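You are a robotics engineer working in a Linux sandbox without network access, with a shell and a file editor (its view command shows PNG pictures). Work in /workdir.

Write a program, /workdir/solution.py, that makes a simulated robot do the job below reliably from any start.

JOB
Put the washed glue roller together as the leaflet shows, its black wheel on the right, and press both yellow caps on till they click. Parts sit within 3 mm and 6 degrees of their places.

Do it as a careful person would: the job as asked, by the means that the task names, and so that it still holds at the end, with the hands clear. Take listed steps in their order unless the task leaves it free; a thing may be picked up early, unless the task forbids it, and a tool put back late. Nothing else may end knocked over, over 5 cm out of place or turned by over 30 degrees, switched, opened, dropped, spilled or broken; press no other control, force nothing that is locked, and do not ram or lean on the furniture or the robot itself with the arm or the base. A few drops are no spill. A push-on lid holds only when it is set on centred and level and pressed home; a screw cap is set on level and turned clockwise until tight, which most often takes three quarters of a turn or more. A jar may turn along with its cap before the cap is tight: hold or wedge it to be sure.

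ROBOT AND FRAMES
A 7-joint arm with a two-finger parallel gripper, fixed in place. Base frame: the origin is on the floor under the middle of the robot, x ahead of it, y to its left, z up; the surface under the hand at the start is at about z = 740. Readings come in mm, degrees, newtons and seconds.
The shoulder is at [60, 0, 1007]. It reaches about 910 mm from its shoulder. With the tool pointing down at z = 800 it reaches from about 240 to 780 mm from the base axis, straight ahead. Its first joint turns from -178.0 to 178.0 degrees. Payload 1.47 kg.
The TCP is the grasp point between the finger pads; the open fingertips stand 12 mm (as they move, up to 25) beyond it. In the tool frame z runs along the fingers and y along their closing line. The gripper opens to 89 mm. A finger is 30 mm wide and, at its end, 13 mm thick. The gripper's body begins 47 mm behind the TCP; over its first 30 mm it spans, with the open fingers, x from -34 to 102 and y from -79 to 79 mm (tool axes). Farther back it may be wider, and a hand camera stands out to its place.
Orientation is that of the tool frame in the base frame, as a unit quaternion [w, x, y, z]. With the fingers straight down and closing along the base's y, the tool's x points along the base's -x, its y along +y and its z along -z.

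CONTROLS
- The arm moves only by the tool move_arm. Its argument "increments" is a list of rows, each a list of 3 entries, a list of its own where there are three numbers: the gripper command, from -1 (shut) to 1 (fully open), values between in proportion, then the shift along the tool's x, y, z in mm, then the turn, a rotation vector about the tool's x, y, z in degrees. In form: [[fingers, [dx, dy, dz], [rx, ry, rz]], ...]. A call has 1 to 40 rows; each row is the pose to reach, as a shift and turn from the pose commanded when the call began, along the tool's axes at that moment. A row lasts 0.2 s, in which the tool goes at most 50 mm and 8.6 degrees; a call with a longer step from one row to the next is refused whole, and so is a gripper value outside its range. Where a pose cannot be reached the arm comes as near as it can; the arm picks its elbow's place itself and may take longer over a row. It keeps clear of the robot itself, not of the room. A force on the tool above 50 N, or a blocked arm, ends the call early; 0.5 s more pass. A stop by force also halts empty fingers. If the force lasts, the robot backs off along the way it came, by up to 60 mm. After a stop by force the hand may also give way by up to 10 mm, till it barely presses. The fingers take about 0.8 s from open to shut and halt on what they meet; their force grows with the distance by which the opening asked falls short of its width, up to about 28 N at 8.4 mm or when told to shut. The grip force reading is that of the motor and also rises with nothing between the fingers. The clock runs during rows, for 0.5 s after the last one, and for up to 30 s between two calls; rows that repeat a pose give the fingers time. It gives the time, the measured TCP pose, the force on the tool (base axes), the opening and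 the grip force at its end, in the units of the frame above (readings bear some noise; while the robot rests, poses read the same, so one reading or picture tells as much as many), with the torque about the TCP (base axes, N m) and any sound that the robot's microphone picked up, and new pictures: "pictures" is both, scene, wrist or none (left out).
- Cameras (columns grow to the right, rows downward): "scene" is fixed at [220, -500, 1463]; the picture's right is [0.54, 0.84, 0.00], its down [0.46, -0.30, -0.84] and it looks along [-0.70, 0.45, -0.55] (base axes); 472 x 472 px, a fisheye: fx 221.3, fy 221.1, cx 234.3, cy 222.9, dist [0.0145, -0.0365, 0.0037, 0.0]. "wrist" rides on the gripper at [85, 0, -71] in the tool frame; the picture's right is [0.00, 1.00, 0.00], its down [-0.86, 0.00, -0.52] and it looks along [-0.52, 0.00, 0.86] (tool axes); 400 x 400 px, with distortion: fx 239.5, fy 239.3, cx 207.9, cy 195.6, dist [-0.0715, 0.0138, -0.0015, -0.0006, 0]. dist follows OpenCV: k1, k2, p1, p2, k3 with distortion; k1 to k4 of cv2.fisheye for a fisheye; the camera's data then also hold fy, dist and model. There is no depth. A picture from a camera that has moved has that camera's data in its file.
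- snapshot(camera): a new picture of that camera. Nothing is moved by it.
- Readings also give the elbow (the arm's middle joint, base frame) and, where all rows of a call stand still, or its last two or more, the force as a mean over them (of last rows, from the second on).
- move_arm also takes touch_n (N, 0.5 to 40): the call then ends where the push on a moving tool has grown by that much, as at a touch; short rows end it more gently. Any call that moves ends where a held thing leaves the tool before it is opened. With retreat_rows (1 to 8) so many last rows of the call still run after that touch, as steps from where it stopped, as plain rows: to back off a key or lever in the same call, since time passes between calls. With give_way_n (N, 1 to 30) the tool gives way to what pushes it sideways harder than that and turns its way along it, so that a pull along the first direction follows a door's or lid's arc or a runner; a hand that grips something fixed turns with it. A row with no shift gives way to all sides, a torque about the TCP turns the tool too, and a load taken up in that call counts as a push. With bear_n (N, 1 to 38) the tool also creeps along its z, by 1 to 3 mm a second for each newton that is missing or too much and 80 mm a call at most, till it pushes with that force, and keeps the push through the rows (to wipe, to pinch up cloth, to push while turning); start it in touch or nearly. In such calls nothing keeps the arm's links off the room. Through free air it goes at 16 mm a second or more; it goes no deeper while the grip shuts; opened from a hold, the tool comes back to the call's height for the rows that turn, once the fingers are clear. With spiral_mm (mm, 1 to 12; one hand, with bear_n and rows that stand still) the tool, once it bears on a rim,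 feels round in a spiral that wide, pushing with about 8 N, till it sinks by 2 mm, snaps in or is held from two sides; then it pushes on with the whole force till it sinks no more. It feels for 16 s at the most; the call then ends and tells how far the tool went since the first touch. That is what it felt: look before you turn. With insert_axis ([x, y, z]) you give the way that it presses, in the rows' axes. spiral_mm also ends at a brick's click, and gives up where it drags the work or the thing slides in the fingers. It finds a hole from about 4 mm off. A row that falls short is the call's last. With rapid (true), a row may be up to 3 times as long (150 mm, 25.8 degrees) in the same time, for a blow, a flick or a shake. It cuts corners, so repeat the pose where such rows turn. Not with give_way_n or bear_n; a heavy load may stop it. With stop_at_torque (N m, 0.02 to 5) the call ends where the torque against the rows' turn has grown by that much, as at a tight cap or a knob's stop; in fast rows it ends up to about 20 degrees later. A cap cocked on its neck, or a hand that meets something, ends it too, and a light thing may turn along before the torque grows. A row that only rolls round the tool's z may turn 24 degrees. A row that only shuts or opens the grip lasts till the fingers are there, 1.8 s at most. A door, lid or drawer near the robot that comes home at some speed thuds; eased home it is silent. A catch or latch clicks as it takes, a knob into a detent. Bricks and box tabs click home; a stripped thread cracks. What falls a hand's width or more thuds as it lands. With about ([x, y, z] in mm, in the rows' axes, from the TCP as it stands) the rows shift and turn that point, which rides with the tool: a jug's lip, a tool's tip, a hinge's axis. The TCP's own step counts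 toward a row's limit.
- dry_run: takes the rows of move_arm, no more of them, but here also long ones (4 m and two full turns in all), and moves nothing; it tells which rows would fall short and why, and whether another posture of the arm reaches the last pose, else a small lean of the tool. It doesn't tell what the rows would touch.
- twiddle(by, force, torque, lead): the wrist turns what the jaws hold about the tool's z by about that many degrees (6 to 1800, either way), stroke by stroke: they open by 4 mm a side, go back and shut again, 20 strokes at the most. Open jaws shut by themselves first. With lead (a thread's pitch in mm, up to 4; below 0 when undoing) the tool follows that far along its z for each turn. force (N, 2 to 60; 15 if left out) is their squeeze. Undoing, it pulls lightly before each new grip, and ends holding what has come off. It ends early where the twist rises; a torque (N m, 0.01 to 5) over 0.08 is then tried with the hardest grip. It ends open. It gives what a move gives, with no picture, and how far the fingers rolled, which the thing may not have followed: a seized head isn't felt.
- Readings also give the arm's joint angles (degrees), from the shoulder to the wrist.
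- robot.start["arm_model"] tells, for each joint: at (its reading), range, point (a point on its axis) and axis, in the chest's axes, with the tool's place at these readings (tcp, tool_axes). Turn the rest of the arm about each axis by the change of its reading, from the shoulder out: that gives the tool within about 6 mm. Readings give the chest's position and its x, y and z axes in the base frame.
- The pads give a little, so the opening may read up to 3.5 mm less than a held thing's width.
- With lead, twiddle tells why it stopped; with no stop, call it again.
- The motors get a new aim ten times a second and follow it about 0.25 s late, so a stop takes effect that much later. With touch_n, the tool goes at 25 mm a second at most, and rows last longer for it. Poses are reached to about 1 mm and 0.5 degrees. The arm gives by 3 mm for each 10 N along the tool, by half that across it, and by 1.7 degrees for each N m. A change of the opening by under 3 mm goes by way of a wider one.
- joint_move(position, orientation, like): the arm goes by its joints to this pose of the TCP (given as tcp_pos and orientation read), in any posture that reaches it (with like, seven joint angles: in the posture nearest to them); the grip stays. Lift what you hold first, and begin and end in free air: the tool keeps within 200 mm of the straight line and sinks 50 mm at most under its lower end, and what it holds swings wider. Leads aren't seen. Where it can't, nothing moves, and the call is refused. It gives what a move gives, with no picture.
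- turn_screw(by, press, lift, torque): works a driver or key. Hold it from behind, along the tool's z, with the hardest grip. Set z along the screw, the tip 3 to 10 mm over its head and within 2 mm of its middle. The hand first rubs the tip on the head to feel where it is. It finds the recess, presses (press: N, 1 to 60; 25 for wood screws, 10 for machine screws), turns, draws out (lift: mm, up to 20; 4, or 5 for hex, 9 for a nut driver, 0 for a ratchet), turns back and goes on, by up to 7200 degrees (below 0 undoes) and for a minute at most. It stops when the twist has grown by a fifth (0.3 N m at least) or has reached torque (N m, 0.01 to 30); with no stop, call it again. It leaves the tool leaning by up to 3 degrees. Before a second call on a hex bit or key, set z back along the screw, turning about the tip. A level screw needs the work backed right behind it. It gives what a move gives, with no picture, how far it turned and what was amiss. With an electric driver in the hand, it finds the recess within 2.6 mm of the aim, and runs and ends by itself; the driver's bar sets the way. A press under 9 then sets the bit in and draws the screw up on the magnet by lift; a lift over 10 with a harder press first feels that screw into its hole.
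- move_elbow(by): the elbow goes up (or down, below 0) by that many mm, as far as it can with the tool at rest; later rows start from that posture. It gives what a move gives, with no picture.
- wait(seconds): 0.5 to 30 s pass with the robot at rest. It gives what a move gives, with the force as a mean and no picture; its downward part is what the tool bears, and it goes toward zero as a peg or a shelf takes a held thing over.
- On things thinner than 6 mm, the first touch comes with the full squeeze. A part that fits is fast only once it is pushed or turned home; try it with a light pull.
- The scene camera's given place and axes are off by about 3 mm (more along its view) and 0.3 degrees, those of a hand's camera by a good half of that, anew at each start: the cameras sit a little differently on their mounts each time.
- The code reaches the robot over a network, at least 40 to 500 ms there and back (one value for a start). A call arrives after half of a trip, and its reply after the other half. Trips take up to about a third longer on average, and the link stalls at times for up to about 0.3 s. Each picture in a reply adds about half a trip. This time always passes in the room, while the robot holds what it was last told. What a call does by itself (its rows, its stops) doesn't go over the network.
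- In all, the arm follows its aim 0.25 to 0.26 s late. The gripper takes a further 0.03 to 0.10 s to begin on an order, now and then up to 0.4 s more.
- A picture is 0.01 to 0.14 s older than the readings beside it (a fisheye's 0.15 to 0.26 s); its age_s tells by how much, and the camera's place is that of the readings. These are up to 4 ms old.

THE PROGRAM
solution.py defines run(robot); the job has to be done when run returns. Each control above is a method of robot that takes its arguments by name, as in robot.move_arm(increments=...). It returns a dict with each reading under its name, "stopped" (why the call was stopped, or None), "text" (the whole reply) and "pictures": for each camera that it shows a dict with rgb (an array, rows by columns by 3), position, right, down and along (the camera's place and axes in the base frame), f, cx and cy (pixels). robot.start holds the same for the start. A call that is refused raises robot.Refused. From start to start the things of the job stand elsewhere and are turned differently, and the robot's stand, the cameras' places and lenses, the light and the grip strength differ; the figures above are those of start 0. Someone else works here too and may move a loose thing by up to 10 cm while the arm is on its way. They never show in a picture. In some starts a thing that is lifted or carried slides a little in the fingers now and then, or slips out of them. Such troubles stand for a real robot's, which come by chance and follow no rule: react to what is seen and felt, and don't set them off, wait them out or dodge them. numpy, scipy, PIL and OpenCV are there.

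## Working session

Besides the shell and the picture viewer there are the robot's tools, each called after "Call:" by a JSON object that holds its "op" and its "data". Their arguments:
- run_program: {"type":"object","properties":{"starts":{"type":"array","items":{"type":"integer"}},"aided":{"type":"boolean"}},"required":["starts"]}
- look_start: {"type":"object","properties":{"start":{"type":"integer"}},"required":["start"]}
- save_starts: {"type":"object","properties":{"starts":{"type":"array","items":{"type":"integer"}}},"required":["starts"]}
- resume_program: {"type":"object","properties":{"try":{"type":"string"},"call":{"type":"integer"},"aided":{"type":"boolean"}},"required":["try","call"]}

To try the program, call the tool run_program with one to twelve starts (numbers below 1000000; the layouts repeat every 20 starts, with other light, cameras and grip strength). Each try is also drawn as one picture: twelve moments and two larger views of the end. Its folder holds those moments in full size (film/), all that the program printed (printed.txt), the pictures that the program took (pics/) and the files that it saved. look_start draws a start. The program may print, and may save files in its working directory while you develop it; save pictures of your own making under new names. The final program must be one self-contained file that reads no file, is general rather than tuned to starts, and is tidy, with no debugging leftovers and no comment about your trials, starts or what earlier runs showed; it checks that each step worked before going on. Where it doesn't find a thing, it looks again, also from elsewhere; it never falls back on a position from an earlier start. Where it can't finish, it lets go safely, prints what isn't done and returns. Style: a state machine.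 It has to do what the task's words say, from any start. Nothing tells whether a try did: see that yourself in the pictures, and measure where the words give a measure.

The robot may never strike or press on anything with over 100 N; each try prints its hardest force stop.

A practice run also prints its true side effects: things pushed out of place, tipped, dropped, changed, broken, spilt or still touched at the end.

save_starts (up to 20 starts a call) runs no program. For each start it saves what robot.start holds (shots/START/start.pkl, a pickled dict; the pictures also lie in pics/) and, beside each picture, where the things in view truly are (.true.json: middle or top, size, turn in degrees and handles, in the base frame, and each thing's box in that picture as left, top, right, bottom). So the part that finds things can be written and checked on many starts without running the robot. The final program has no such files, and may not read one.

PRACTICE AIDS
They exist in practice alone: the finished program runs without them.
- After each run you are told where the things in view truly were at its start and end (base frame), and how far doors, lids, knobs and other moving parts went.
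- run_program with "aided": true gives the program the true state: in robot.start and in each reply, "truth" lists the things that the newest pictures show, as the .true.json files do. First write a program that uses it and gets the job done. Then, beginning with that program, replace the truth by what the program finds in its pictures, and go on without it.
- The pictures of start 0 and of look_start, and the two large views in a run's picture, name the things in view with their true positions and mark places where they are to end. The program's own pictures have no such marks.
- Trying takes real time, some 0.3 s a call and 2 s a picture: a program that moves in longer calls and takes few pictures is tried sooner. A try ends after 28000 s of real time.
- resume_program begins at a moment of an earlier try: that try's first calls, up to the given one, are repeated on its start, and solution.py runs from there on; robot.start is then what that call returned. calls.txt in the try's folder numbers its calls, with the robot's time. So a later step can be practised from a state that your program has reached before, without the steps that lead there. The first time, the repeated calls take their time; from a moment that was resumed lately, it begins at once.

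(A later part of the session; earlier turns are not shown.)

View /workdir/out/a.png

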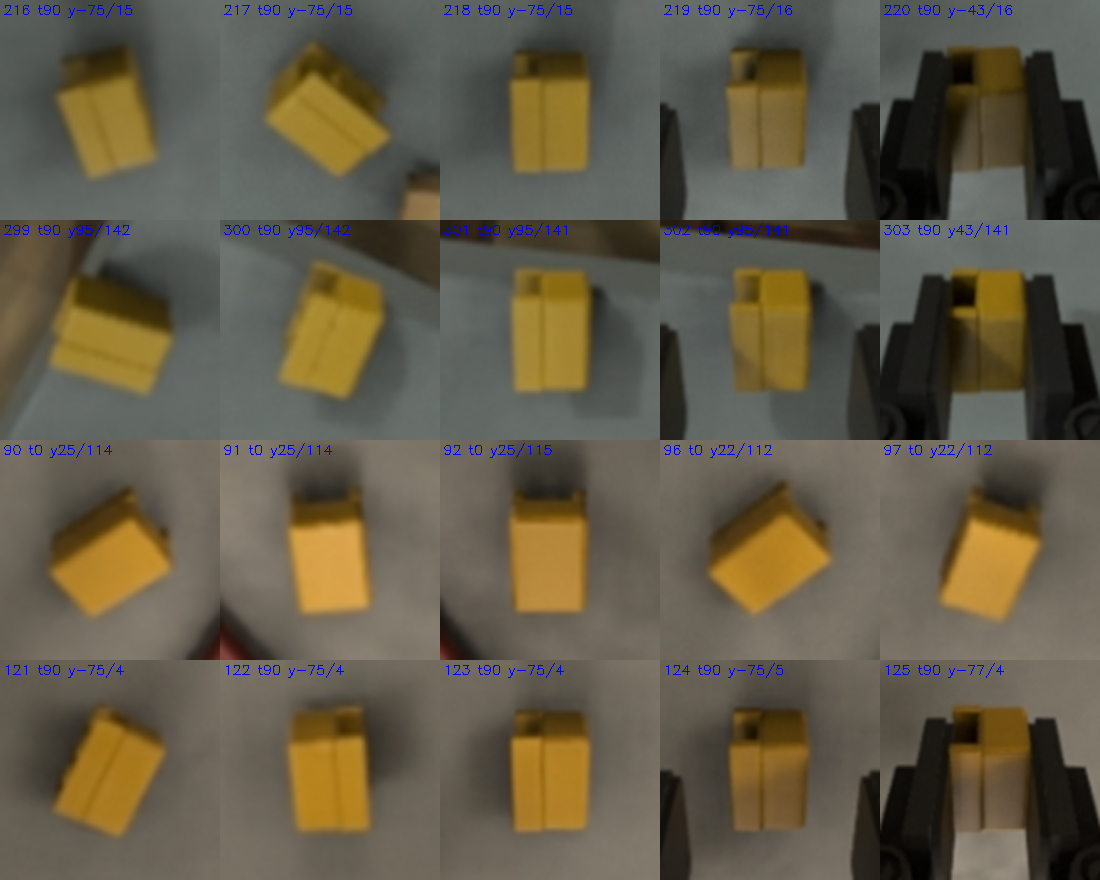

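```bash
cd /workdir && wc -l src/*.py && cat src/10_geometry.py src/20_shapes.py
```

```text
   96 src/10_geometry.py
  376 src/20_shapes.py
  249 src/30_vision.py
  224 src/40_search.py
  203 src/45_plan.py
  103 src/50_arm.py
  483 src/60_job.py
 1734 total
"""Assemble the glue roller: trough, wiper, brass roller, rubber roller, two caps, shelf.

Every part is found by fitting its known outline to wrist-camera pictures, gripped where the
hand is clear of all that is known, aimed by sight against the frame and seated by feel.
Lengths are in mm, angles in degrees, forces in N; poses are 4 x 4 matrices in the base frame.
"""
import collections
import functools
import itertools
import re

import cv2
import numpy as np
from scipy.linalg import block_diag
from scipy.spatial.transform import Rotation

TABLE = 740.0
SHOULDER = np.array([60.0, 0.0, 1007.0])
X, Y, Z = np.eye(3)


# ---------------------------------------------------------------- poses

def pose(position=(0, 0, 0), axes=None):
    result = np.eye(4)
    result[:3, 3] = position
    if axes is not None:
        result[:3, :3] = axes
    return result


def shift(x=0.0, y=0.0, z=0.0):
    return pose((x, y, z))


def turn(x=0.0, y=0.0, z=0.0):
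    return pose(axes=Rotation.from_rotvec([x, y, z], degrees=True).as_matrix())


def twist(six):
    """The pose of a shift (first three) and a rotation vector (last three)."""
    return shift(*six[:3]) @ turn(*six[3:])


def untwist(p):
    return np.r_[p[:3, 3], Rotation.from_matrix(p[:3, :3]).as_rotvec(degrees=True)]


def inverse(p):
    return pose(-p[:3, :3].T @ p[:3, 3], p[:3, :3].T)


def apply(p, points):
    return np.asarray(points, float) @ p[:3, :3].T + p[:3, 3]


def blend(a, b, share):
    return a @ twist(share * untwist(inverse(a) @ b))


def norm(v):
    return np.linalg.norm(v, axis=-1)


def unit(v):
    return v / np.maximum(norm(v), 1e-9)[..., None]


def wrap(angle):
    return (angle + 180.0) % 360.0 - 180.0


def heading(v):
    return float(np.degrees(np.arctan2(v[1], v[0])))


def direction(angle):
    return np.array([np.cos(np.radians(angle)), np.sin(np.radians(angle)), 0.0])


def azimuth(position):
    return heading(np.asarray(position) - SHOULDER)


def hand(position, yaw, lean=(0, 0, 0)):
    """The tool pointing down with its x at the heading yaw, then leant by a rotation vector."""
    return shift(*position) @ turn(*lean) @ turn(z=yaw) @ turn(x=180)


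def yaw_and_lean(tool):
    along = tool[:3, 2]
    axis = np.cross(-Z, along)
    lean = unit(axis) * np.degrees(np.arctan2(norm(axis), -along[2]))
    return heading((turn(*-lean) @ tool)[:3, 0]), lean


# ---------------------------------------------------------------- shapes

# A way to grip a shape: the fingers close along one of its axes, on faces that are so wide apart,
# at one of the anchors. Their tips sink below the anchor; the faces rise above it.
Grip = collections.namedtuple("Grip", "axis width anchors sinks rise cost")


class Shape:
    """A solid of boxes and of rods along its axes, with the edges that a camera can see."""

    def __init__(self, colour=None, rests=(), twins=()):
        self.colour = colour
        self.rests = rests                      # how it may lie on a level floor, the usual way first
        self.regrips = (0,) * len(rests)        # how many more grips it takes from each of these
        self.twins = [np.eye(4), *twins]        # turns that leave it looking the same
        self.lookalikes = []                    # turns that leave its outline much the same
        self.grips = []
        self.rolls = False
        self.low, self.high = np.zeros((0, 3)), np.zeros((0, 3))
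        self.rods, self.round_sides, self.coloured_rods = [], [], []
        self.points, self.tangents = np.zeros((0, 3)), np.zeros((0, 3))
        self.patches = np.zeros((0, 3))         # points of its surface that have its colour
        self.black_patches = np.zeros((0, 3))

    def shell(self):
        return self.skin(7.0)

    def bounds(self):
        return self.skin(6.0).min(0), self.skin(6.0).max(0)

    def radius(self):
        return float(norm(self.skin(30.0)).max())

    def box(self, a, b):
        self.low = np.vstack([self.low, np.minimum(a, b)])
        self.high = np.vstack([self.high, np.maximum(a, b)])

    def rod(self, centre, axis, a, b, radius, outlined=True, coloured=False):
        self.rods.append((np.array(centre, float), axis, min(a, b), max(a, b), radius))
        if coloured:
            self.coloured_rods.append(self.rods[-1])
        if outlined:
            self.round_sides.append(self.rods[-1])

    def edge(self, a, b, spacing=3.0, trim=1.2):
        a, b = np.array(a, float), np.array(b, float)
        length = norm(b - a)
        trim = min(trim, 0.4 * length)
        count = max(1, round((length - 2 * trim) / spacing))
        steps = trim + (length - 2 * trim) * (np.arange(count) + 0.5) / count
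        self.points = np.vstack([self.points, a + steps[:, None] * unit(b - a)])
        self.tangents = np.vstack([self.tangents, np.tile(unit(b - a), (count, 1))])

    def loop(self, corners, z, **style):
        for a, b in zip(corners, corners[1:] + corners[:1]):
            self.edge((*a, z), (*b, z), **style)

    def rectangle(self, a, b, z, **style):
        self.loop([(-a, -b), (a, -b), (a, b), (-a, b)], z, **style)

    def ring(self, centre, axis, radius, count, arc=(0, 360)):
        angles = np.radians(np.linspace(*arc, count, endpoint=False))[:, None]
        u, v = np.eye(3)[(axis + 1) % 3], np.eye(3)[(axis + 2) % 3]
        self.points = np.vstack([self.points, centre + radius * (np.cos(angles) * u + np.sin(angles) * v)])
        self.tangents = np.vstack([self.tangents, np.cos(angles) * v - np.sin(angles) * u])

    def paint(self, xs, ys, zs):
        self.patches = np.vstack([self.patches, list(itertools.product(xs, ys, zs))])

    def outline(self, eye):
        """Points and tangents of all edges, with the rods' sides as seen from the eye."""
        points, tangents = [self.points], [self.tangents]
        for centre, axis, a, b, radius in self.round_sides:
            along = np.eye(3)[axis]
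            toward = (eye - centre) * (1 - along)
            share = min(radius / norm(toward), 0.99)
            steps = np.arange(a + 1, b - 0.7, min(3.0, (b - a) / 8))[:, None] * along
            for side in (1, -1):
                out = share * unit(toward) + side * np.sqrt(1 - share ** 2) * np.cross(along, unit(toward))
                points.append(centre + radius * out + steps)
                tangents.append(np.tile(along, (len(steps), 1)))
        return np.vstack(points), np.vstack(tangents)

    def hides(self, eye, points, grow=-0.3, coloured=False):
        """Which points lie behind the solid (or its coloured part), grown by so much, as seen from the eye."""
        rays = points - eye
        rays = np.where(np.abs(rays) < 1e-9, 1e-9, rays)
        a = (self.low - grow - eye)[:, None] / rays
        b = (self.high + grow - eye)[:, None] / rays
        enter, leave = np.minimum(a, b).max(2), np.maximum(a, b).min(2)
        hidden = ((enter < leave) & (enter < 1) & (leave > 0)).any(0)
        for centre, axis, low, high, radius in self.coloured_rods if coloured else self.rods:
            across = [i for i in range(3) if i != axis]
            start, flat = (eye - centre)[across], rays[:, across]
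            square, half = (flat ** 2).sum(1), flat @ start
            reach = half ** 2 - square * (start @ start - (radius + grow) ** 2)
            root = np.sqrt(np.maximum(reach, 0))
            a, b = (low - grow - eye[axis]) / rays[:, axis], (high + grow - eye[axis]) / rays[:, axis]
            enter = np.maximum((-half - root) / square, np.minimum(a, b))
            leave = np.minimum((-half + root) / square, np.maximum(a, b))
            hidden |= (reach > 0) & (enter < leave) & (enter < 1) & (leave > 0)
        return hidden

    def clearance(self, points, limit):
        """How near the nearest of the points comes to the solid (below 0 inside), up to a limit."""
        def outside(excess):
            return (norm(np.maximum(excess, 0)) + np.minimum(excess.max(-1), 0)).min()

        points = points[((points > self.bounds[0] - limit) & (points < self.bounds[1] + limit)).all(1)]
        if not len(points):
            return limit
        near = ((points.max(0) > self.low - limit) & (points.min(0) < self.high + limit)).all(1)
        gaps = [outside(np.maximum(low - points, points - high)) for low, high in zip(self.low[near], self.high[near])]
        for centre, axis, low, high, radius in self.rods:
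            radial = norm((points - centre) * (1 - np.eye(3)[axis])) - radius
            gaps.append(outside(np.c_[radial, np.maximum(low - points[:, axis], points[:, axis] - high)]))
        return min(gaps + [limit])

    def skin(self, spacing):
        """Points all over the surface."""
        def steps(a, b):
            return np.linspace(a, b, int(np.ceil((b - a) / spacing)) + 1)

        points = []
        for low, high in zip(self.low, self.high):
            grid = np.stack(np.meshgrid(*map(steps, low, high)), -1).reshape(-1, 3)
            points.append(grid[((grid == low) | (grid == high)).any(1)])
        for centre, axis, low, high, radius in self.rods:
            angles = steps(0, 2 * np.pi * radius)[1:, None] / radius
            e = np.roll(np.eye(3), -axis, axis=0)
            circle = centre + radius * (np.cos(angles) * e[1] + np.sin(angles) * e[2])
            points += [circle + h * e[0] for h in steps(low, high)]
        return np.vstack(points)


def frame_shape():
    """Origin on the table between the axle slots; x to the right, the posts toward -y."""
    s = Shape("red", [shift()])
    s.box((-89.7, -81.8, 0), (89.7, 54.4, 10.3))
    s.box((-86, -78, 0), (86, 50.5, 12))
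    for z in (10.3, 4.0):
        s.loop([(-89.7, -81.8), (89.7, -81.8), (89.7, 54.4), (-89.7, 54.4)], z, trim=4, spacing=4)
    s.paint((-84, -55, -20, 20, 55, 84), (-75, -42, -15, 15, 46), (12,))
    for side in (1, -1):
        inner, middle, outer = 66.1 * side, 72.0 * side, 78.0 * side
        s.box((inner, -23.9, 0), (outer, -4.6, 105.9))
        s.box((inner, -23.9, 0), (outer, 22.6, 52))
        s.box((inner, -23.9, 0), (outer, 37.9, 48))
        s.box((inner, 4.6, 0), (outer, 22.6, 105.9))
        s.box((inner, 26.4, 0), (outer, 37.9, 105.9))
        s.box((middle, 4.6, 0), (outer, 37.9, 105.9))
        s.box((-50, 29.3 * side, 0), (50, 32.7 * side, 18))
        s.loop([(inner, -23.9), (outer, -23.9), (outer, -4.6), (inner, -4.6)], 105.9, spacing=2)
        s.loop([(inner, 4.6), (outer, 4.6), (outer, 37.9), (inner, 37.9), (inner, 26.4),
                (middle, 26.4), (middle, 22.6), (inner, 22.6)], 105.9, spacing=2)
        for x in (inner, outer):
            for y, z in ((-23.9, 12), (37.9, 12), (-4.6, 52), (4.6, 52)):
                s.edge((x, y, z), (x, y, 105.9), spacing=4)
        for y in (22.6, 26.4):
            s.edge((inner, y, 48), (inner, y, 105.9), spacing=4)
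        s.edge((inner, -23.9, 12), (inner, 37.9, 12), spacing=4)
        s.paint((inner, outer), (-14, 13, 32), (40, 70, 98))
        s.rod((40 * side, -56, 0), 2, 12, 65.6, 6.8, coloured=True)
        s.rod((40 * side, -56, 0), 2, 65.6, 75.0, 3.5, outlined=False)
        s.ring((40 * side, -56, 65.6), 2, 6.8, 16)
    return s


def trough_shape():
    s = Shape("grey", [shift(z=14), shift(z=13.5) @ turn(x=180), shift(z=27.7) @ turn(x=90),
                       shift(z=63.6) @ turn(y=90)], [turn(z=180)])
    s.regrips, s.lookalikes = (0, 2, 2, 1), [turn(x=180)]
    s.box((-63.6, -27.7, -14), (63.6, 27.7, -11))
    for side in (1, -1):
        s.box((-63.6, 25.3 * side, -14), (63.6, 27.7 * side, 13.5))
        s.box((61.2 * side, -27.7, -14), (63.6 * side, 27.7, 13.5))
    s.grips = [Grip(1, 56, [(x, 0, 0) for x in (0, -18, 18, -46, 46)], (4, 0), 13, 0),
               Grip(2, 28, [(x, y, 0) for x in (0, -46, 46) for y in (14, -14)], (4,), 13, 2)]
    for x, y, radius in ((63.6, 27.7, 6.9), (61.2, 25.3, 4.5)):
        for side in (1, -1):
            s.edge((-56.7, y * side, 13.5), (56.7, y * side, 13.5), spacing=4)
            s.edge((x * side, -20.8, 13.5), (x * side, 20.8, 13.5), spacing=2)
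        for angle, corner in zip(range(0, 360, 90), ((1, 1), (-1, 1), (-1, -1), (1, -1))):
            s.ring((56.7 * corner[0], 20.8 * corner[1], 13.5), 2, radius, 5, (angle + 9, angle + 99))
    s.rectangle(63.6, 27.7, -12, trim=7, spacing=4)
    s.paint((-50, -25, 0, 25, 50), (-26.5, 26.5), (13.5,))
    s.paint((-50, -25, 0, 25, 50), (-14, 0, 14), (-14, -11))
    s.paint((-50, -25, 0, 25, 50), (-27.7, 27.7), (0,))
    return s


def wiper_shape():
    s = Shape("blue", [shift(z=1.5) @ turn(x=angle) @ shift(z=25) for angle in (0, 25, 48, 68, 90)], [turn(z=180)])
    s.regrips = (np.inf,) * 4 + (0,)
    s.box((-71.2, -1.5, -26), (71.2, 1.5, -3.6))
    s.box((-15.9, -1.5, -26), (15.9, 1.5, 26))
    s.grips = [Grip(0, 32, [(0, 0, 10)], (10, 7, 4), 13, 0), Grip(1, 3, [(0, 0, 13)], (10, 13, 6), 13, 5),
               Grip(0, 32, [(0, 0, 8)], (1.2,), 1.5, 6)]
    for y in (1.5, -1.5):
        s.edge((-71.2, y, -26), (71.2, y, -26))
        s.edge((-13, y, 26), (13, y, 26), spacing=2)
        for side in (1, -1):
            s.edge((71.2 * side, y, -26), (71.2 * side, y, -3.6), spacing=1.5)
            s.edge((71.2 * side, y, -3.6), (15.9 * side, y, -3.6))
            s.edge((15.9 * side, y, -3.6), (15.9 * side, y, 23), spacing=2)
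    for side, z in itertools.product((1, -1), (-26, -3.6)):
        s.edge((71.2 * side, -1.5, z), (71.2 * side, 1.5, z), spacing=0.4, trim=0.9)
    s.paint((-64, -54, -30, -20, -8, 8, 20, 30, 54, 64), (-1.5, 1.5), (-18, -10))
    s.paint((-9, 0, 9), (-1.5, 1.5), (2, 11, 19))
    return s


def roller_shape(colour, radius, in_forks, wheel):
    """Origin in the middle of the barrel, x along the axle toward the wheel, if it has one."""
    s = Shape(colour, [shift(z=radius + 0.3), shift(z=in_forks)], [] if wheel else [turn(z=180)])
    s.rolls, s.regrips = True, (0, np.inf)
    s.grips = [Grip(1, 2 * radius, [(x, 0, 0) for x in (10 * wheel, 24, -20, 36, -35)], (8, 6), 1, 0)]
    centre = (0, 0, 0)
    s.rod(centre, 0, -53.2, 53.2, radius, coloured=True)
    s.rod(centre, 0, -81.6, 86 if wheel else 81.6, 3.95, outlined=False)
    for side in (1, -1):
        s.rod(centre, 0, 53.2 * side, 60 * side, 3.95)
        s.rod(centre, 0, 64.5 * side, 81.6 * side, 3.95)
        s.rod(centre, 0, 60 * side, 63.8 * side, 6.2, outlined=False)
        s.ring((53.1 * side, 0, 0), 0, radius - 0.25, 40)
        s.ring((53.3 * side, 0, 0), 0, 4.0, 12)
        s.ring((60 * side, 0, 0), 0, 6.0, 12)
        if side < 0 or not wheel:
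            s.ring((81.5 * side, 0, 0), 0, 3.8, 10)
    if wheel:
        s.rod(centre, 0, 86.1, 99.6, 20.7)
        s.ring((86.1, 0, 0), 0, 20.5, 32)
        s.ring((99.6, 0, 0), 0, 20.5, 32)
        s.black_patches = np.array([(93, *20.7 * direction(angle)[:2]) for angle in range(0, 360, 15)])
    for angle in range(0, 360, 30):
        y, z, _ = radius * direction(angle)
        s.paint((-45, -27, -9, 9, 27, 45), (y,), (z,))
    return s


def cap_shape():
    """The channel runs along y and opens toward -z."""
    s = Shape("yellow", [shift(z=9.8), shift(z=9.4) @ turn(x=180), shift(z=9.6) @ turn(y=90),
                         shift(z=13.7) @ turn(x=90)], [turn(z=180)])
    s.regrips, s.lookalikes = (0, 2, 1, 1), [turn(y=angle) for angle in (90, 180, 270)]
    s.box((-9.6, -13.7, -2), (9.6, 13.7, 9.4))
    s.grips = [Grip(axis, width, [(0, 0, 0)], (4, 7, 1), 10, cost) for axis, width, cost in ((0, 20, 0), (1, 28, 3), (2, 20, 5))]
    s.rectangle(9.6, 13.7, 9.4, spacing=1.5, trim=2)
    for side in (1, -1):
        s.box((6.5 * side, -13.7, -9.8), (9.6 * side, 13.7, 0))
        for x in (6.5, 9.6):
            s.edge((x * side, -13.7, -9.8), (x * side, 13.7, -9.8), spacing=1.5)
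        s.edge((-6.5, 13.7 * side, -2), (6.5, 13.7 * side, -2), spacing=1.5)
        for y in (13.7, -13.7):
            s.edge((9.6 * side, y, -9.8), (9.6 * side, y, 9.4), spacing=1.5)
            s.edge((6.5 * side, y, -9.8), (6.5 * side, y, -2), spacing=1.5)
            s.edge((6.5 * side, y, -9.8), (9.6 * side, y, -9.8), spacing=1.5)
    s.paint((-6, 0, 6), (-10, 0, 10), (9.4,))
    s.paint((-4, 4), (-10, 0, 10), (-2,))
    s.paint((-9.6, 9.6), (-10, 0, 10), (-6, 0, 6))
    s.paint((-6, 0, 6), (-13.7, 13.7), (1, 6))
    return s


def shelf_shape():
    s = Shape("beech", [shift(z=4.8), shift(z=23.9) @ turn(x=90)], [turn(z=180), turn(x=180), turn(y=180)])
    s.regrips = (0, np.inf)
    s.box((-56, -23.9, -4.7), (56, 23.9, 4.7))
    s.grips = [Grip(1, 48, [(0, 0, 0), (-12, 0, 0), (12, 0, 0)], (2.8,), 4.7, 0), Grip(2, 10, [(0, 10, 0), (0, -10, 0)], (4,), 13, 2)]
    for z in (4.7, -4.7):
        s.rectangle(56, 23.9, z, spacing=2.5, trim=2)
        for x in (40, -40):
            s.ring((x, 0, z), 2, 4.1, 16)
    s.paint((-51, -28, -10, 10, 28, 51), (-18, 0, 18), (-4.7, 4.7))
    return s


def rack_shape():
    """Origin on the table under the rubber roller's forks; the wiper's pegs lie toward +y."""
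    s = Shape("oak", [shift()])
    s.box((-74, -120, 0), (74, 108, 8))
    for z in (8, 1):
        s.loop([(-74, -120), (74, -120), (74, 108), (-74, 108)], z, spacing=5, trim=3)
    s.paint((-60, -20, 20, 60), (-112, -45, -28, 28, 50, 98), (8,))
    for side, flank in itertools.product((1, -1), (1, -1)):
        for y, axle in ((0, 34), (-80, 38)):
            s.box((65 * side, y, 0), (70.5 * side, y + 12.2 * flank, axle - 4))
            s.box((65 * side, y + 5 * flank, 0), (70.5 * side, y + 12.2 * flank, axle + 7))
            s.loop([(65 * side, y + 5 * flank), (70.5 * side, y + 5 * flank),
                    (70.5 * side, y + 12.2 * flank), (65 * side, y + 12.2 * flank)], axle + 7)
        s.box((42.5 * side, 74 + 2.3 * flank, 0), (47.5 * side, 74 + 10 * flank, 22))
        s.loop([(42.5 * side, 74 + 2.3 * flank), (47.5 * side, 74 + 2.3 * flank),
                (47.5 * side, 74 + 10 * flank), (42.5 * side, 74 + 10 * flank)], 22)
    return s


def leaflet_shape():
    """A tent of card. Origin at the foot of the printed face, z up that face, y into the tent."""
    s = Shape("white", [turn(x=-30)])
    for depth, height in ((3, 299), (40, 295), (80, 252), (120, 204), (168, 155)):
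        s.box((-210, 0, 0.5 * (depth - 40) * (depth > 40)), (210, depth, height))
    corners = [(-210, 0, 1), (210, 0, 1), (210, 0, 298), (-210, 0, 298)]
    for a, b in zip(corners, corners[1:] + corners[:1]):
        s.edge(a, b, spacing=10)
    s.paint((-190, -85, -55, 55, 85, 190), (0,), (25, 70, 110, 170, 220, 285))
    return s


def reach_of_tips(opening):
    """How far the fingertips stand beyond the TCP."""
    return float(np.interp(opening, (0, 25, 44, 58, 71, 89), (25, 25, 23.7, 21, 17.8, 12.2)))


@functools.cache
def gripper_shape(opening, as_seen=False):
    """The hand in the tool frame: all that may collide, or only what hides things from its camera."""
    s = Shape()
    gap, tip = opening / 2, reach_of_tips(opening)
    for side in (1, -1):
        s.box((-15, gap * side, tip - 45), (15, (gap + (9 if as_seen else 13)) * side, tip))
        s.box((-15, gap * side, tip - 45), (15, (gap + 13) * side, tip - 16))
        s.box((-18, gap * side, tip - 54), (18, (gap + 23) * side, tip - 39))
        s.box((-18, gap * side, -77), (18, max(gap + 35, 50) * side, tip - 52))
    if not as_seen:
        s.box((-37, -58, -77), (105, 58, -44))
        s.box((-43, -58, -130), (111, 58, -77))
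        s.box((-55, -55, -300), (55, 55, -130))
    return s


FRAME, RACK, LEAFLET = frame_shape(), rack_shape(), leaflet_shape()
TROUGH, WIPER, CAP, SHELF = trough_shape(), wiper_shape(), cap_shape(), shelf_shape()
BRASS, RUBBER = roller_shape("brass", 19.9, 30, wheel=True), roller_shape("black", 11.9, 26, wheel=False)


class Thing:
    """A shape at a pose. Its slack tells how far a fit may shift and turn it, along its slack axes."""
    ON_TABLE = (30, 30, 0.3, 0.08, 0.08, 20)
    FREE = (30, 30, 30, 20, 20, 20)

    def __init__(self, shape, at, slack=ON_TABLE, slack_axes=np.eye(3)):
        self.shape, self.pose = shape, at
        self.slack, self.slack_axes = slack, slack_axes
        self.support = 0.0      # share of its visible edges that the last fit found
        self.clarity = 0.0      # the same, faint edges counting for less
        self.seen = 0           # how many edge points were in view
        self.credit = 0.0       # how sure it is to be there

    @property
    def position(self):
        return self.pose[:3, 3]

    @property
    def evidence(self):
        """How much more of its edges the pictures show than they would by chance."""
        return self.seen * (self.clarity - 0.2)

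    @property
    def sure(self):
        return self.support > 0.68 and self.credit > 0.38

    def move(self, six):
        """Shift it and turn it about its origin, in the base frame's axes."""
        self.pose = pose(self.position + six[:3], (turn(*six[3:]) @ self.pose)[:3, :3])

    def hides(self, eye, points, grow):
        rays = unit(points - eye)
        near = norm(np.cross(self.position - eye, rays)) < self.shape.radius + 2
        hidden = np.zeros(len(points), bool)
        if near.any():
            back = inverse(self.pose)
            hidden[near] = self.shape.hides(apply(back, eye), apply(back, points[near]), grow)
        return hidden
```

```bash
cd /workdir && cat src/30_vision.py
```

```text
# ---------------------------------------------------------------- seeing

CAMERA_IN_TOOL = shift(85.3, 0, -70.8) @ turn(y=-31.2) @ turn(z=90)
COLOURS = {     # hue and its spread, range of saturation, range of brightness
    "red": ((2, 13), (0.24, 2), (0.12, 9)),
    "yellow": ((46, 11), (0.5, 2), (0.35, 9)),
    "brass": ((46, 12), (0.45, 2), (0.12, 9)),
    "beech": ((34, 9), (0.22, 0.62), (0.6, 9)),
    "oak": ((26, 9), (0.27, 0.7), (0.5, 9)),
    "blue": ((222, 35), (0.15, 2), (0.12, 9)),
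    "black": ((0, 200), (-1, 0.33), (-1, 0.68)),
    "grey": ((0, 200), (-1, 0.2), (0.5, 9)),
    "white": ((0, 200), (-1, 0.22), (1.28, 9)),
    "table": ((0, 200), (-1, 0.11), (0.5, 9)),
}

# Edge points in the base frame and as pixels, their normals in the picture, and on which side of
# them (1 or -1) the thing's colour lies where they are on its outline against the background.
Edges = collections.namedtuple("Edges", "points pixels normals sides")


class View:
    """A wrist picture with the pose of the camera that took it."""

    def __init__(self, picture, tcp_position, opening, mount, load=None):
        self.data = picture
        self.smooth = cv2.GaussianBlur(picture["rgb"].astype(np.float32), (0, 0), 0.6)
        axes = Rotation.from_matrix(np.c_[picture["right"], picture["down"], picture["along"]]).as_matrix()
        self.tool = pose(picture["position"], axes) @ inverse(CAMERA_IN_TOOL)
        self.tool[:3, 3] = (self.tool[:3, 3] + tcp_position) / 2
        self.mount = mount      # shared estimate of how the camera really sits on the hand
        self.jitter = np.zeros(6)
        self.riders = [Thing(gripper_shape(round(opening), as_seen=True), np.eye(4))] + [load] * bool(load)
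        self.maps = {}

    @property
    def camera(self):
        return self.tool @ twist(self.jitter) @ CAMERA_IN_TOOL @ twist(self.mount)

    def project(self, points):
        local = apply(inverse(self.camera), points)
        return np.stack(self.lens(local[..., 0], local[..., 1], local[..., 2]), -1)

    def lens(self, right, down, along):
        k1, k2, p1, p2, k3 = map(float, self.data["dist"])
        along = np.maximum(along, 1.0)
        x, y = np.clip(right / along, -1.5, 1.5), np.clip(down / along, -1.5, 1.5)
        r = x * x + y * y
        gain = 1 + r * (k1 + r * (k2 + r * k3)) + 2 * (p1 * y + p2 * x)
        return (self.data["f"] * (x * gain + p2 * r) + self.data["cx"],
                self.data["fy"] * (y * gain + p1 * r) + self.data["cy"])

    def rays(self, pixels):
        d = self.data
        matrix = np.array([[d["f"], 0, d["cx"]], [0, d["fy"], d["cy"]], [0, 0, 1.0]])
        flat = cv2.undistortPoints(np.reshape(pixels, (-1, 1, 2)).astype(float), matrix, np.array(d["dist"], float))
        return np.c_[flat[:, 0], np.ones(len(flat))] @ self.camera[:3, :3].T

    def spots(self, points, moves=np.eye(4)[None]):
        """For each move and each point, the index of its pixel in a flattened image."""
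        height, width = self.smooth.shape[:2]
        local = (inverse(self.camera) @ moves)[:, :3].transpose(1, 0, 2).astype(np.float32)
        columns, rows = self.lens(*(local @ np.c_[points, np.ones(len(points))].T.astype(np.float32)))
        return (np.clip(rows + 0.5, 0, height - 1).astype(np.int32) * width
                + np.clip(columns + 0.5, 0, width - 1).astype(np.int32))

    def open_field(self):
        """1 where the picture shows the room, 0 on its border and on the hand."""
        height, width = self.smooth.shape[:2]
        pixels = np.stack(np.meshgrid(np.arange(2, width, 4), np.arange(2, height, 4)), -1).reshape(-1, 2)
        field = self.shows(self.camera[:3, 3] + 400 * self.rays(pixels), pixels).reshape(height // 4, width // 4)
        return cv2.resize(field.astype(np.float32), (width, height), interpolation=cv2.INTER_NEAREST)

    def hsv(self):
        """Hue, saturation and brightness, with the grey of the table as the measure."""
        rgb = self.smooth.reshape(-1, 3)
        top = rgb.max(1)
        grey = rgb[(np.ptp(rgb, axis=1) < 0.17 * top) & (top > 65) & (top < 250)]
        grey = np.vstack([grey, np.full((300, 3), 130.0)])
        warmth = grey[:, 0] / grey[:, 2]
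        grey = grey[warmth <= np.percentile(warmth, 45)]
        tint = np.median(grey / grey.mean(1, keepdims=True), 0) * np.percentile(grey.mean(1), 45)
        return cv2.cvtColor((self.smooth / tint).astype(np.float32), cv2.COLOR_RGB2HSV)

    def likeness(self, colour):
        """How well each pixel has that colour, from 0 to 1."""
        def within(value, low, high, soft):
            return np.clip(np.minimum(value - low, high - value) / soft + 0.5, 0, 1)

        if colour not in self.maps:
            (hue, spread), saturation, brightness = COLOURS[colour]
            h, s, v = np.moveaxis(self.hsv, 2, 0)
            self.maps[colour] = (within(wrap(h - hue), -spread, spread, 4) * within(s, *saturation, 0.08)
                                 * within(v, *brightness, 0.15) * self.open_field).astype(np.float32)
        return self.maps[colour]

    def edginess(self, reach):
        """For eight directions, how clear a colour step lies within so many pixels."""
        if reach not in self.maps:
            dx, dy = (cv2.Sobel(self.smooth, cv2.CV_32F, *order, scale=1 / 8) for order in ((1, 0), (0, 1)))
            slopes = [norm(dx * n[0] + dy * n[1]) for n in map(direction, np.arange(8) * 22.5)]
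            layers = []
            for k, slope in enumerate(slopes):
                step = np.maximum(slope - 1.5 * slopes[k - 4] - 1, 0).astype(np.float32)
                step = step / (step + 5) * cv2.erode(self.open_field, np.ones((5, 5)))
                discs = [cv2.getStructuringElement(cv2.MORPH_ELLIPSE, (2 * r + 1,) * 2) for r in (reach, reach // 2)]
                layers.append(sum(cv2.dilate(step, disc) for disc in discs) / 2)
            self.maps[reach] = np.array(layers)
        return self.maps[reach]

    def shows(self, points, pixels, others=()):
        """Which points lie in the picture, clear of the hand and of the other things."""
        height, width = self.smooth.shape[:2]
        clear = ((pixels > 4) & (pixels < (width - 5, 0.865 * height))).all(1)
        eye = self.camera[:3, 3]
        for rider in self.riders:
            clear &= ~Thing(rider.shape, self.tool @ twist(self.jitter) @ rider.pose).hides(eye, points, 1.2)
        for other in others:
            clear &= ~other.hides(eye, points, 0.4)
        return clear

    def edges_of(self, thing, others=()):
        """The points of the thing's edges that are in sight."""
        camera, back = self.camera, inverse(thing.pose)
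        eye = apply(back, camera[:3, 3])
        local, tangents = thing.shape.outline(eye)
        keep = ~thing.shape.hides(eye, local)
        points, ahead = apply(thing.pose, local[keep]), apply(thing.pose, (local + 0.2 * tangents)[keep])
        pixels = self.project(points)
        along = self.project(ahead) - pixels
        keep = self.shows(points, pixels, others) & (norm(along) > 10 / norm(points - camera[:3, 3]))
        points, pixels, normals = points[keep], pixels[keep], unit(along[keep])[:, ::-1] * (1, -1)
        ends = (apply(back, points + aside * normals @ camera[:3, :2].T) for aside in (1.2, -1.2))
        plus, minus = (thing.shape.hides(eye, eye + 4 * (end - eye), 0, coloured=True) for end in ends)
        return Edges(points, pixels, normals, 1.0 * plus - minus)

    def gradients(self, edges):
        """How many pixels each edge point goes along its normal for a mm along x, y and z."""
        return np.stack([((self.project(edges.points + 0.01 * e) - edges.pixels) * edges.normals).sum(1) / 0.01
                         for e in (X, Y, Z)], 1)

    def steps_across(self, edges, colour, span):
        """Offsets along the edges' normals, the colour step at each, and how well its sides suit the edge."""
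        offsets = np.arange(-span - 2, span + 2.01, 0.5)

        def profile(image, aside):
            spots = edges.pixels + aside * edges.normals[:, ::-1] * (-1, 1)
            spots = spots[:, None] + offsets[:, None] * edges.normals[:, None]
            return cv2.remap(image, spots.astype(np.float32), None, cv2.INTER_CUBIC, borderMode=cv2.BORDER_REPLICATE)

        rgb = sum(profile(self.smooth, aside) for aside in (-1, 0, 1)) / 3
        tint = np.clip(profile(self.likeness(colour), 0), 0, 1)
        plus, minus, sides = tint[:, 8:], tint[:, :-8], edges.sides[:, None]
        inside, outside = np.where(sides > 0, plus, minus), np.where(sides > 0, minus, plus)
        suiting = np.where(sides == 0, 0.7, (0.3 + 0.7 * inside) * (1 - 0.3 * outside))
        return offsets[4:-4], norm(rgb[:, 5:-3] - rgb[:, 3:-5]), suiting

    def nearest_edges(self, edges, colour, span):
        """Along each normal, the offset to the likeliest colour step, its strength and how well it suits."""
        offsets, slope, suiting = self.steps_across(edges, colour, span + 0.5)
        inner, offsets, suiting = slope[:, 1:-1], offsets[1:-1], suiting[:, 1:-1]
        peaks = (inner >= slope[:, :-2]) & (inner > slope[:, 2:])
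        merit = peaks * np.minimum(inner, 20 + 0.3 * inner) * suiting * np.exp(-(offsets / span) ** 2)
        best, rows = merit.argmax(1), np.arange(len(merit))
        a, b, c = (slope[rows, best + k] for k in range(3))
        found = merit.max(1) > 0
        return offsets[best] + found * 0.25 * (a - c) / np.minimum(a - 2 * b + c, -1e-6), found * b, suiting[rows, best]


def levers(gradients, arms):
    return np.c_[gradients, np.radians(np.cross(arms, gradients))]


SCATTER = np.random.default_rng(0).uniform(-1, 1, (4000, 6)).astype(np.float32)


def align(thing, views, others, span):
    """Of many poses within the thing's slack and so many pixels, take the one whose edges fit best."""
    axes = block_diag(thing.slack_axes, thing.slack_axes)
    rows, merits = [np.zeros((0, 6))], []
    for view in views:
        edges = view.edges_of(thing, others)
        if len(edges.points) > 2:
            _, slope, suiting = view.steps_across(edges, thing.shape.colour, span + 3)
            peaks = slope * (slope >= cv2.dilate(slope, np.ones((1, 3))))
            merits.append(suiting * peaks ** 2 / (peaks ** 2 + 60))
            rows.append(levers(view.gradients(edges), edges.points - thing.position) @ axes)
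    if not merits:
        return
    rows, merits = np.vstack(rows), np.vstack(merits)
    limits = np.minimum(2 * np.array(thing.slack), span / np.maximum(np.percentile(np.abs(rows), 97, axis=0), 1e-6))
    rows, width = (2 * rows * limits).astype(np.float32), merits.shape[1]
    best = np.zeros((1, 6), np.float32)
    for spread, blur in ((1, 3), (0.35, 2), (0.15, 1.5), (0.06, 1.5)):
        field = np.max([np.roll(merits, k, 1) * np.exp(-0.5 * (k / blur) ** 2) for k in range(-6, 7)], 0)
        field[:, :3] = field[:, -3:] = 0
        tries = np.vstack([best, best[np.arange(len(SCATTER)) % len(best)] + spread * SCATTER])
        columns = np.clip(tries @ rows.T + width / 2, 0, width - 1).astype(np.int32)
        scores = field.take(columns + width * np.arange(len(rows), dtype=np.int32)).mean(1)
        scores *= 1 - 0.01 * ((tries * limits / thing.slack) ** 2).sum(1)
        best = tries[np.argsort(-scores)[:int(1 + 60 * spread)]]
    thing.move(axes @ (best[0] * limits))


def fit(things, views, others=(), spans=(2.5, 2, 1.5, 1.5), calibrate=False, first=None):
    """Move the things until their edges lie on those of the pictures, within their slack from the first poses.

    With several views each one's pose may give by its reading noise; with calibrate, the
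    camera's mount is estimated too.
    """
    first = first or [thing.pose for thing in things]
    jitter = (0.45, 0.45, 0.45, 0.07, 0.07, 0.07) if len(views) > 1 else (1e-3,) * 6
    mount = (2, 2, 2, 0.25, 0.25, 0.25) if calibrate else (1e-3,) * 6
    stiffness = 1 / np.concatenate([t.slack for t in things] + [jitter] * len(views) + [mount]).astype(float) ** 2
    axes = block_diag(*[t.slack_axes for t in things for _ in range(2)], np.eye(6 * len(views) + 6))
    prior = axes * stiffness @ axes.T
    for span in spans:
        moved = [np.r_[t.position - p[:3, 3], untwist(t.pose @ inverse(p))[3:]] for t, p in zip(things, first)]
        state = np.concatenate(moved + [v.jitter * (len(views) > 1) for v in views] + [views[0].mount * calibrate])
        normal, pull = prior.copy(), -prior @ state
        for i, thing in enumerate(things):
            found = clear = thing.seen = 0
            for j, view in enumerate(views):
                edges = view.edges_of(thing, [t for t in (*things, *others) if t is not thing])
                if len(edges.points) < 3:
                    continue
                offsets, strength, suiting = view.nearest_edges(edges, thing.shape.colour, span)
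                weights = suiting * np.clip((strength - 2.5) / 10, 0, 1) / (1 + (offsets / (0.35 * span)) ** 2) ** 2
                found += np.sum(np.clip((strength - 2) / 4, 0, 1) * (np.abs(offsets) < 0.9))
                clear += np.sum(suiting * strength / (strength + 10) * np.exp(-offsets ** 2))
                thing.seen += len(offsets)
                gradients = view.gradients(edges)
                rows = np.zeros((len(offsets), len(prior)))
                rows[:, 6 * i:6 * i + 6] = levers(gradients, edges.points - thing.position)
                for column, seat in ((6 * (len(things) + j), view.tool), (len(prior) - 6, view.camera)):
                    rows[:, column:column + 6] = -levers(gradients @ seat[:3, :3], apply(inverse(seat), edges.points))
                normal += rows.T @ (rows * weights[:, None])
                pull += rows.T @ (weights * offsets)
            thing.support, thing.clarity = found / max(thing.seen, 1), clear / max(thing.seen, 1)
        steps = np.linalg.solve(normal, pull).reshape(-1, 6)
        for thing, step in zip(things, steps):
            thing.move(step)
        if len(views) > 1:
            for view, step in zip(views, steps[len(things):]):
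                view.jitter = view.jitter + step
        if calibrate:
            views[0].mount += steps[-1]
```

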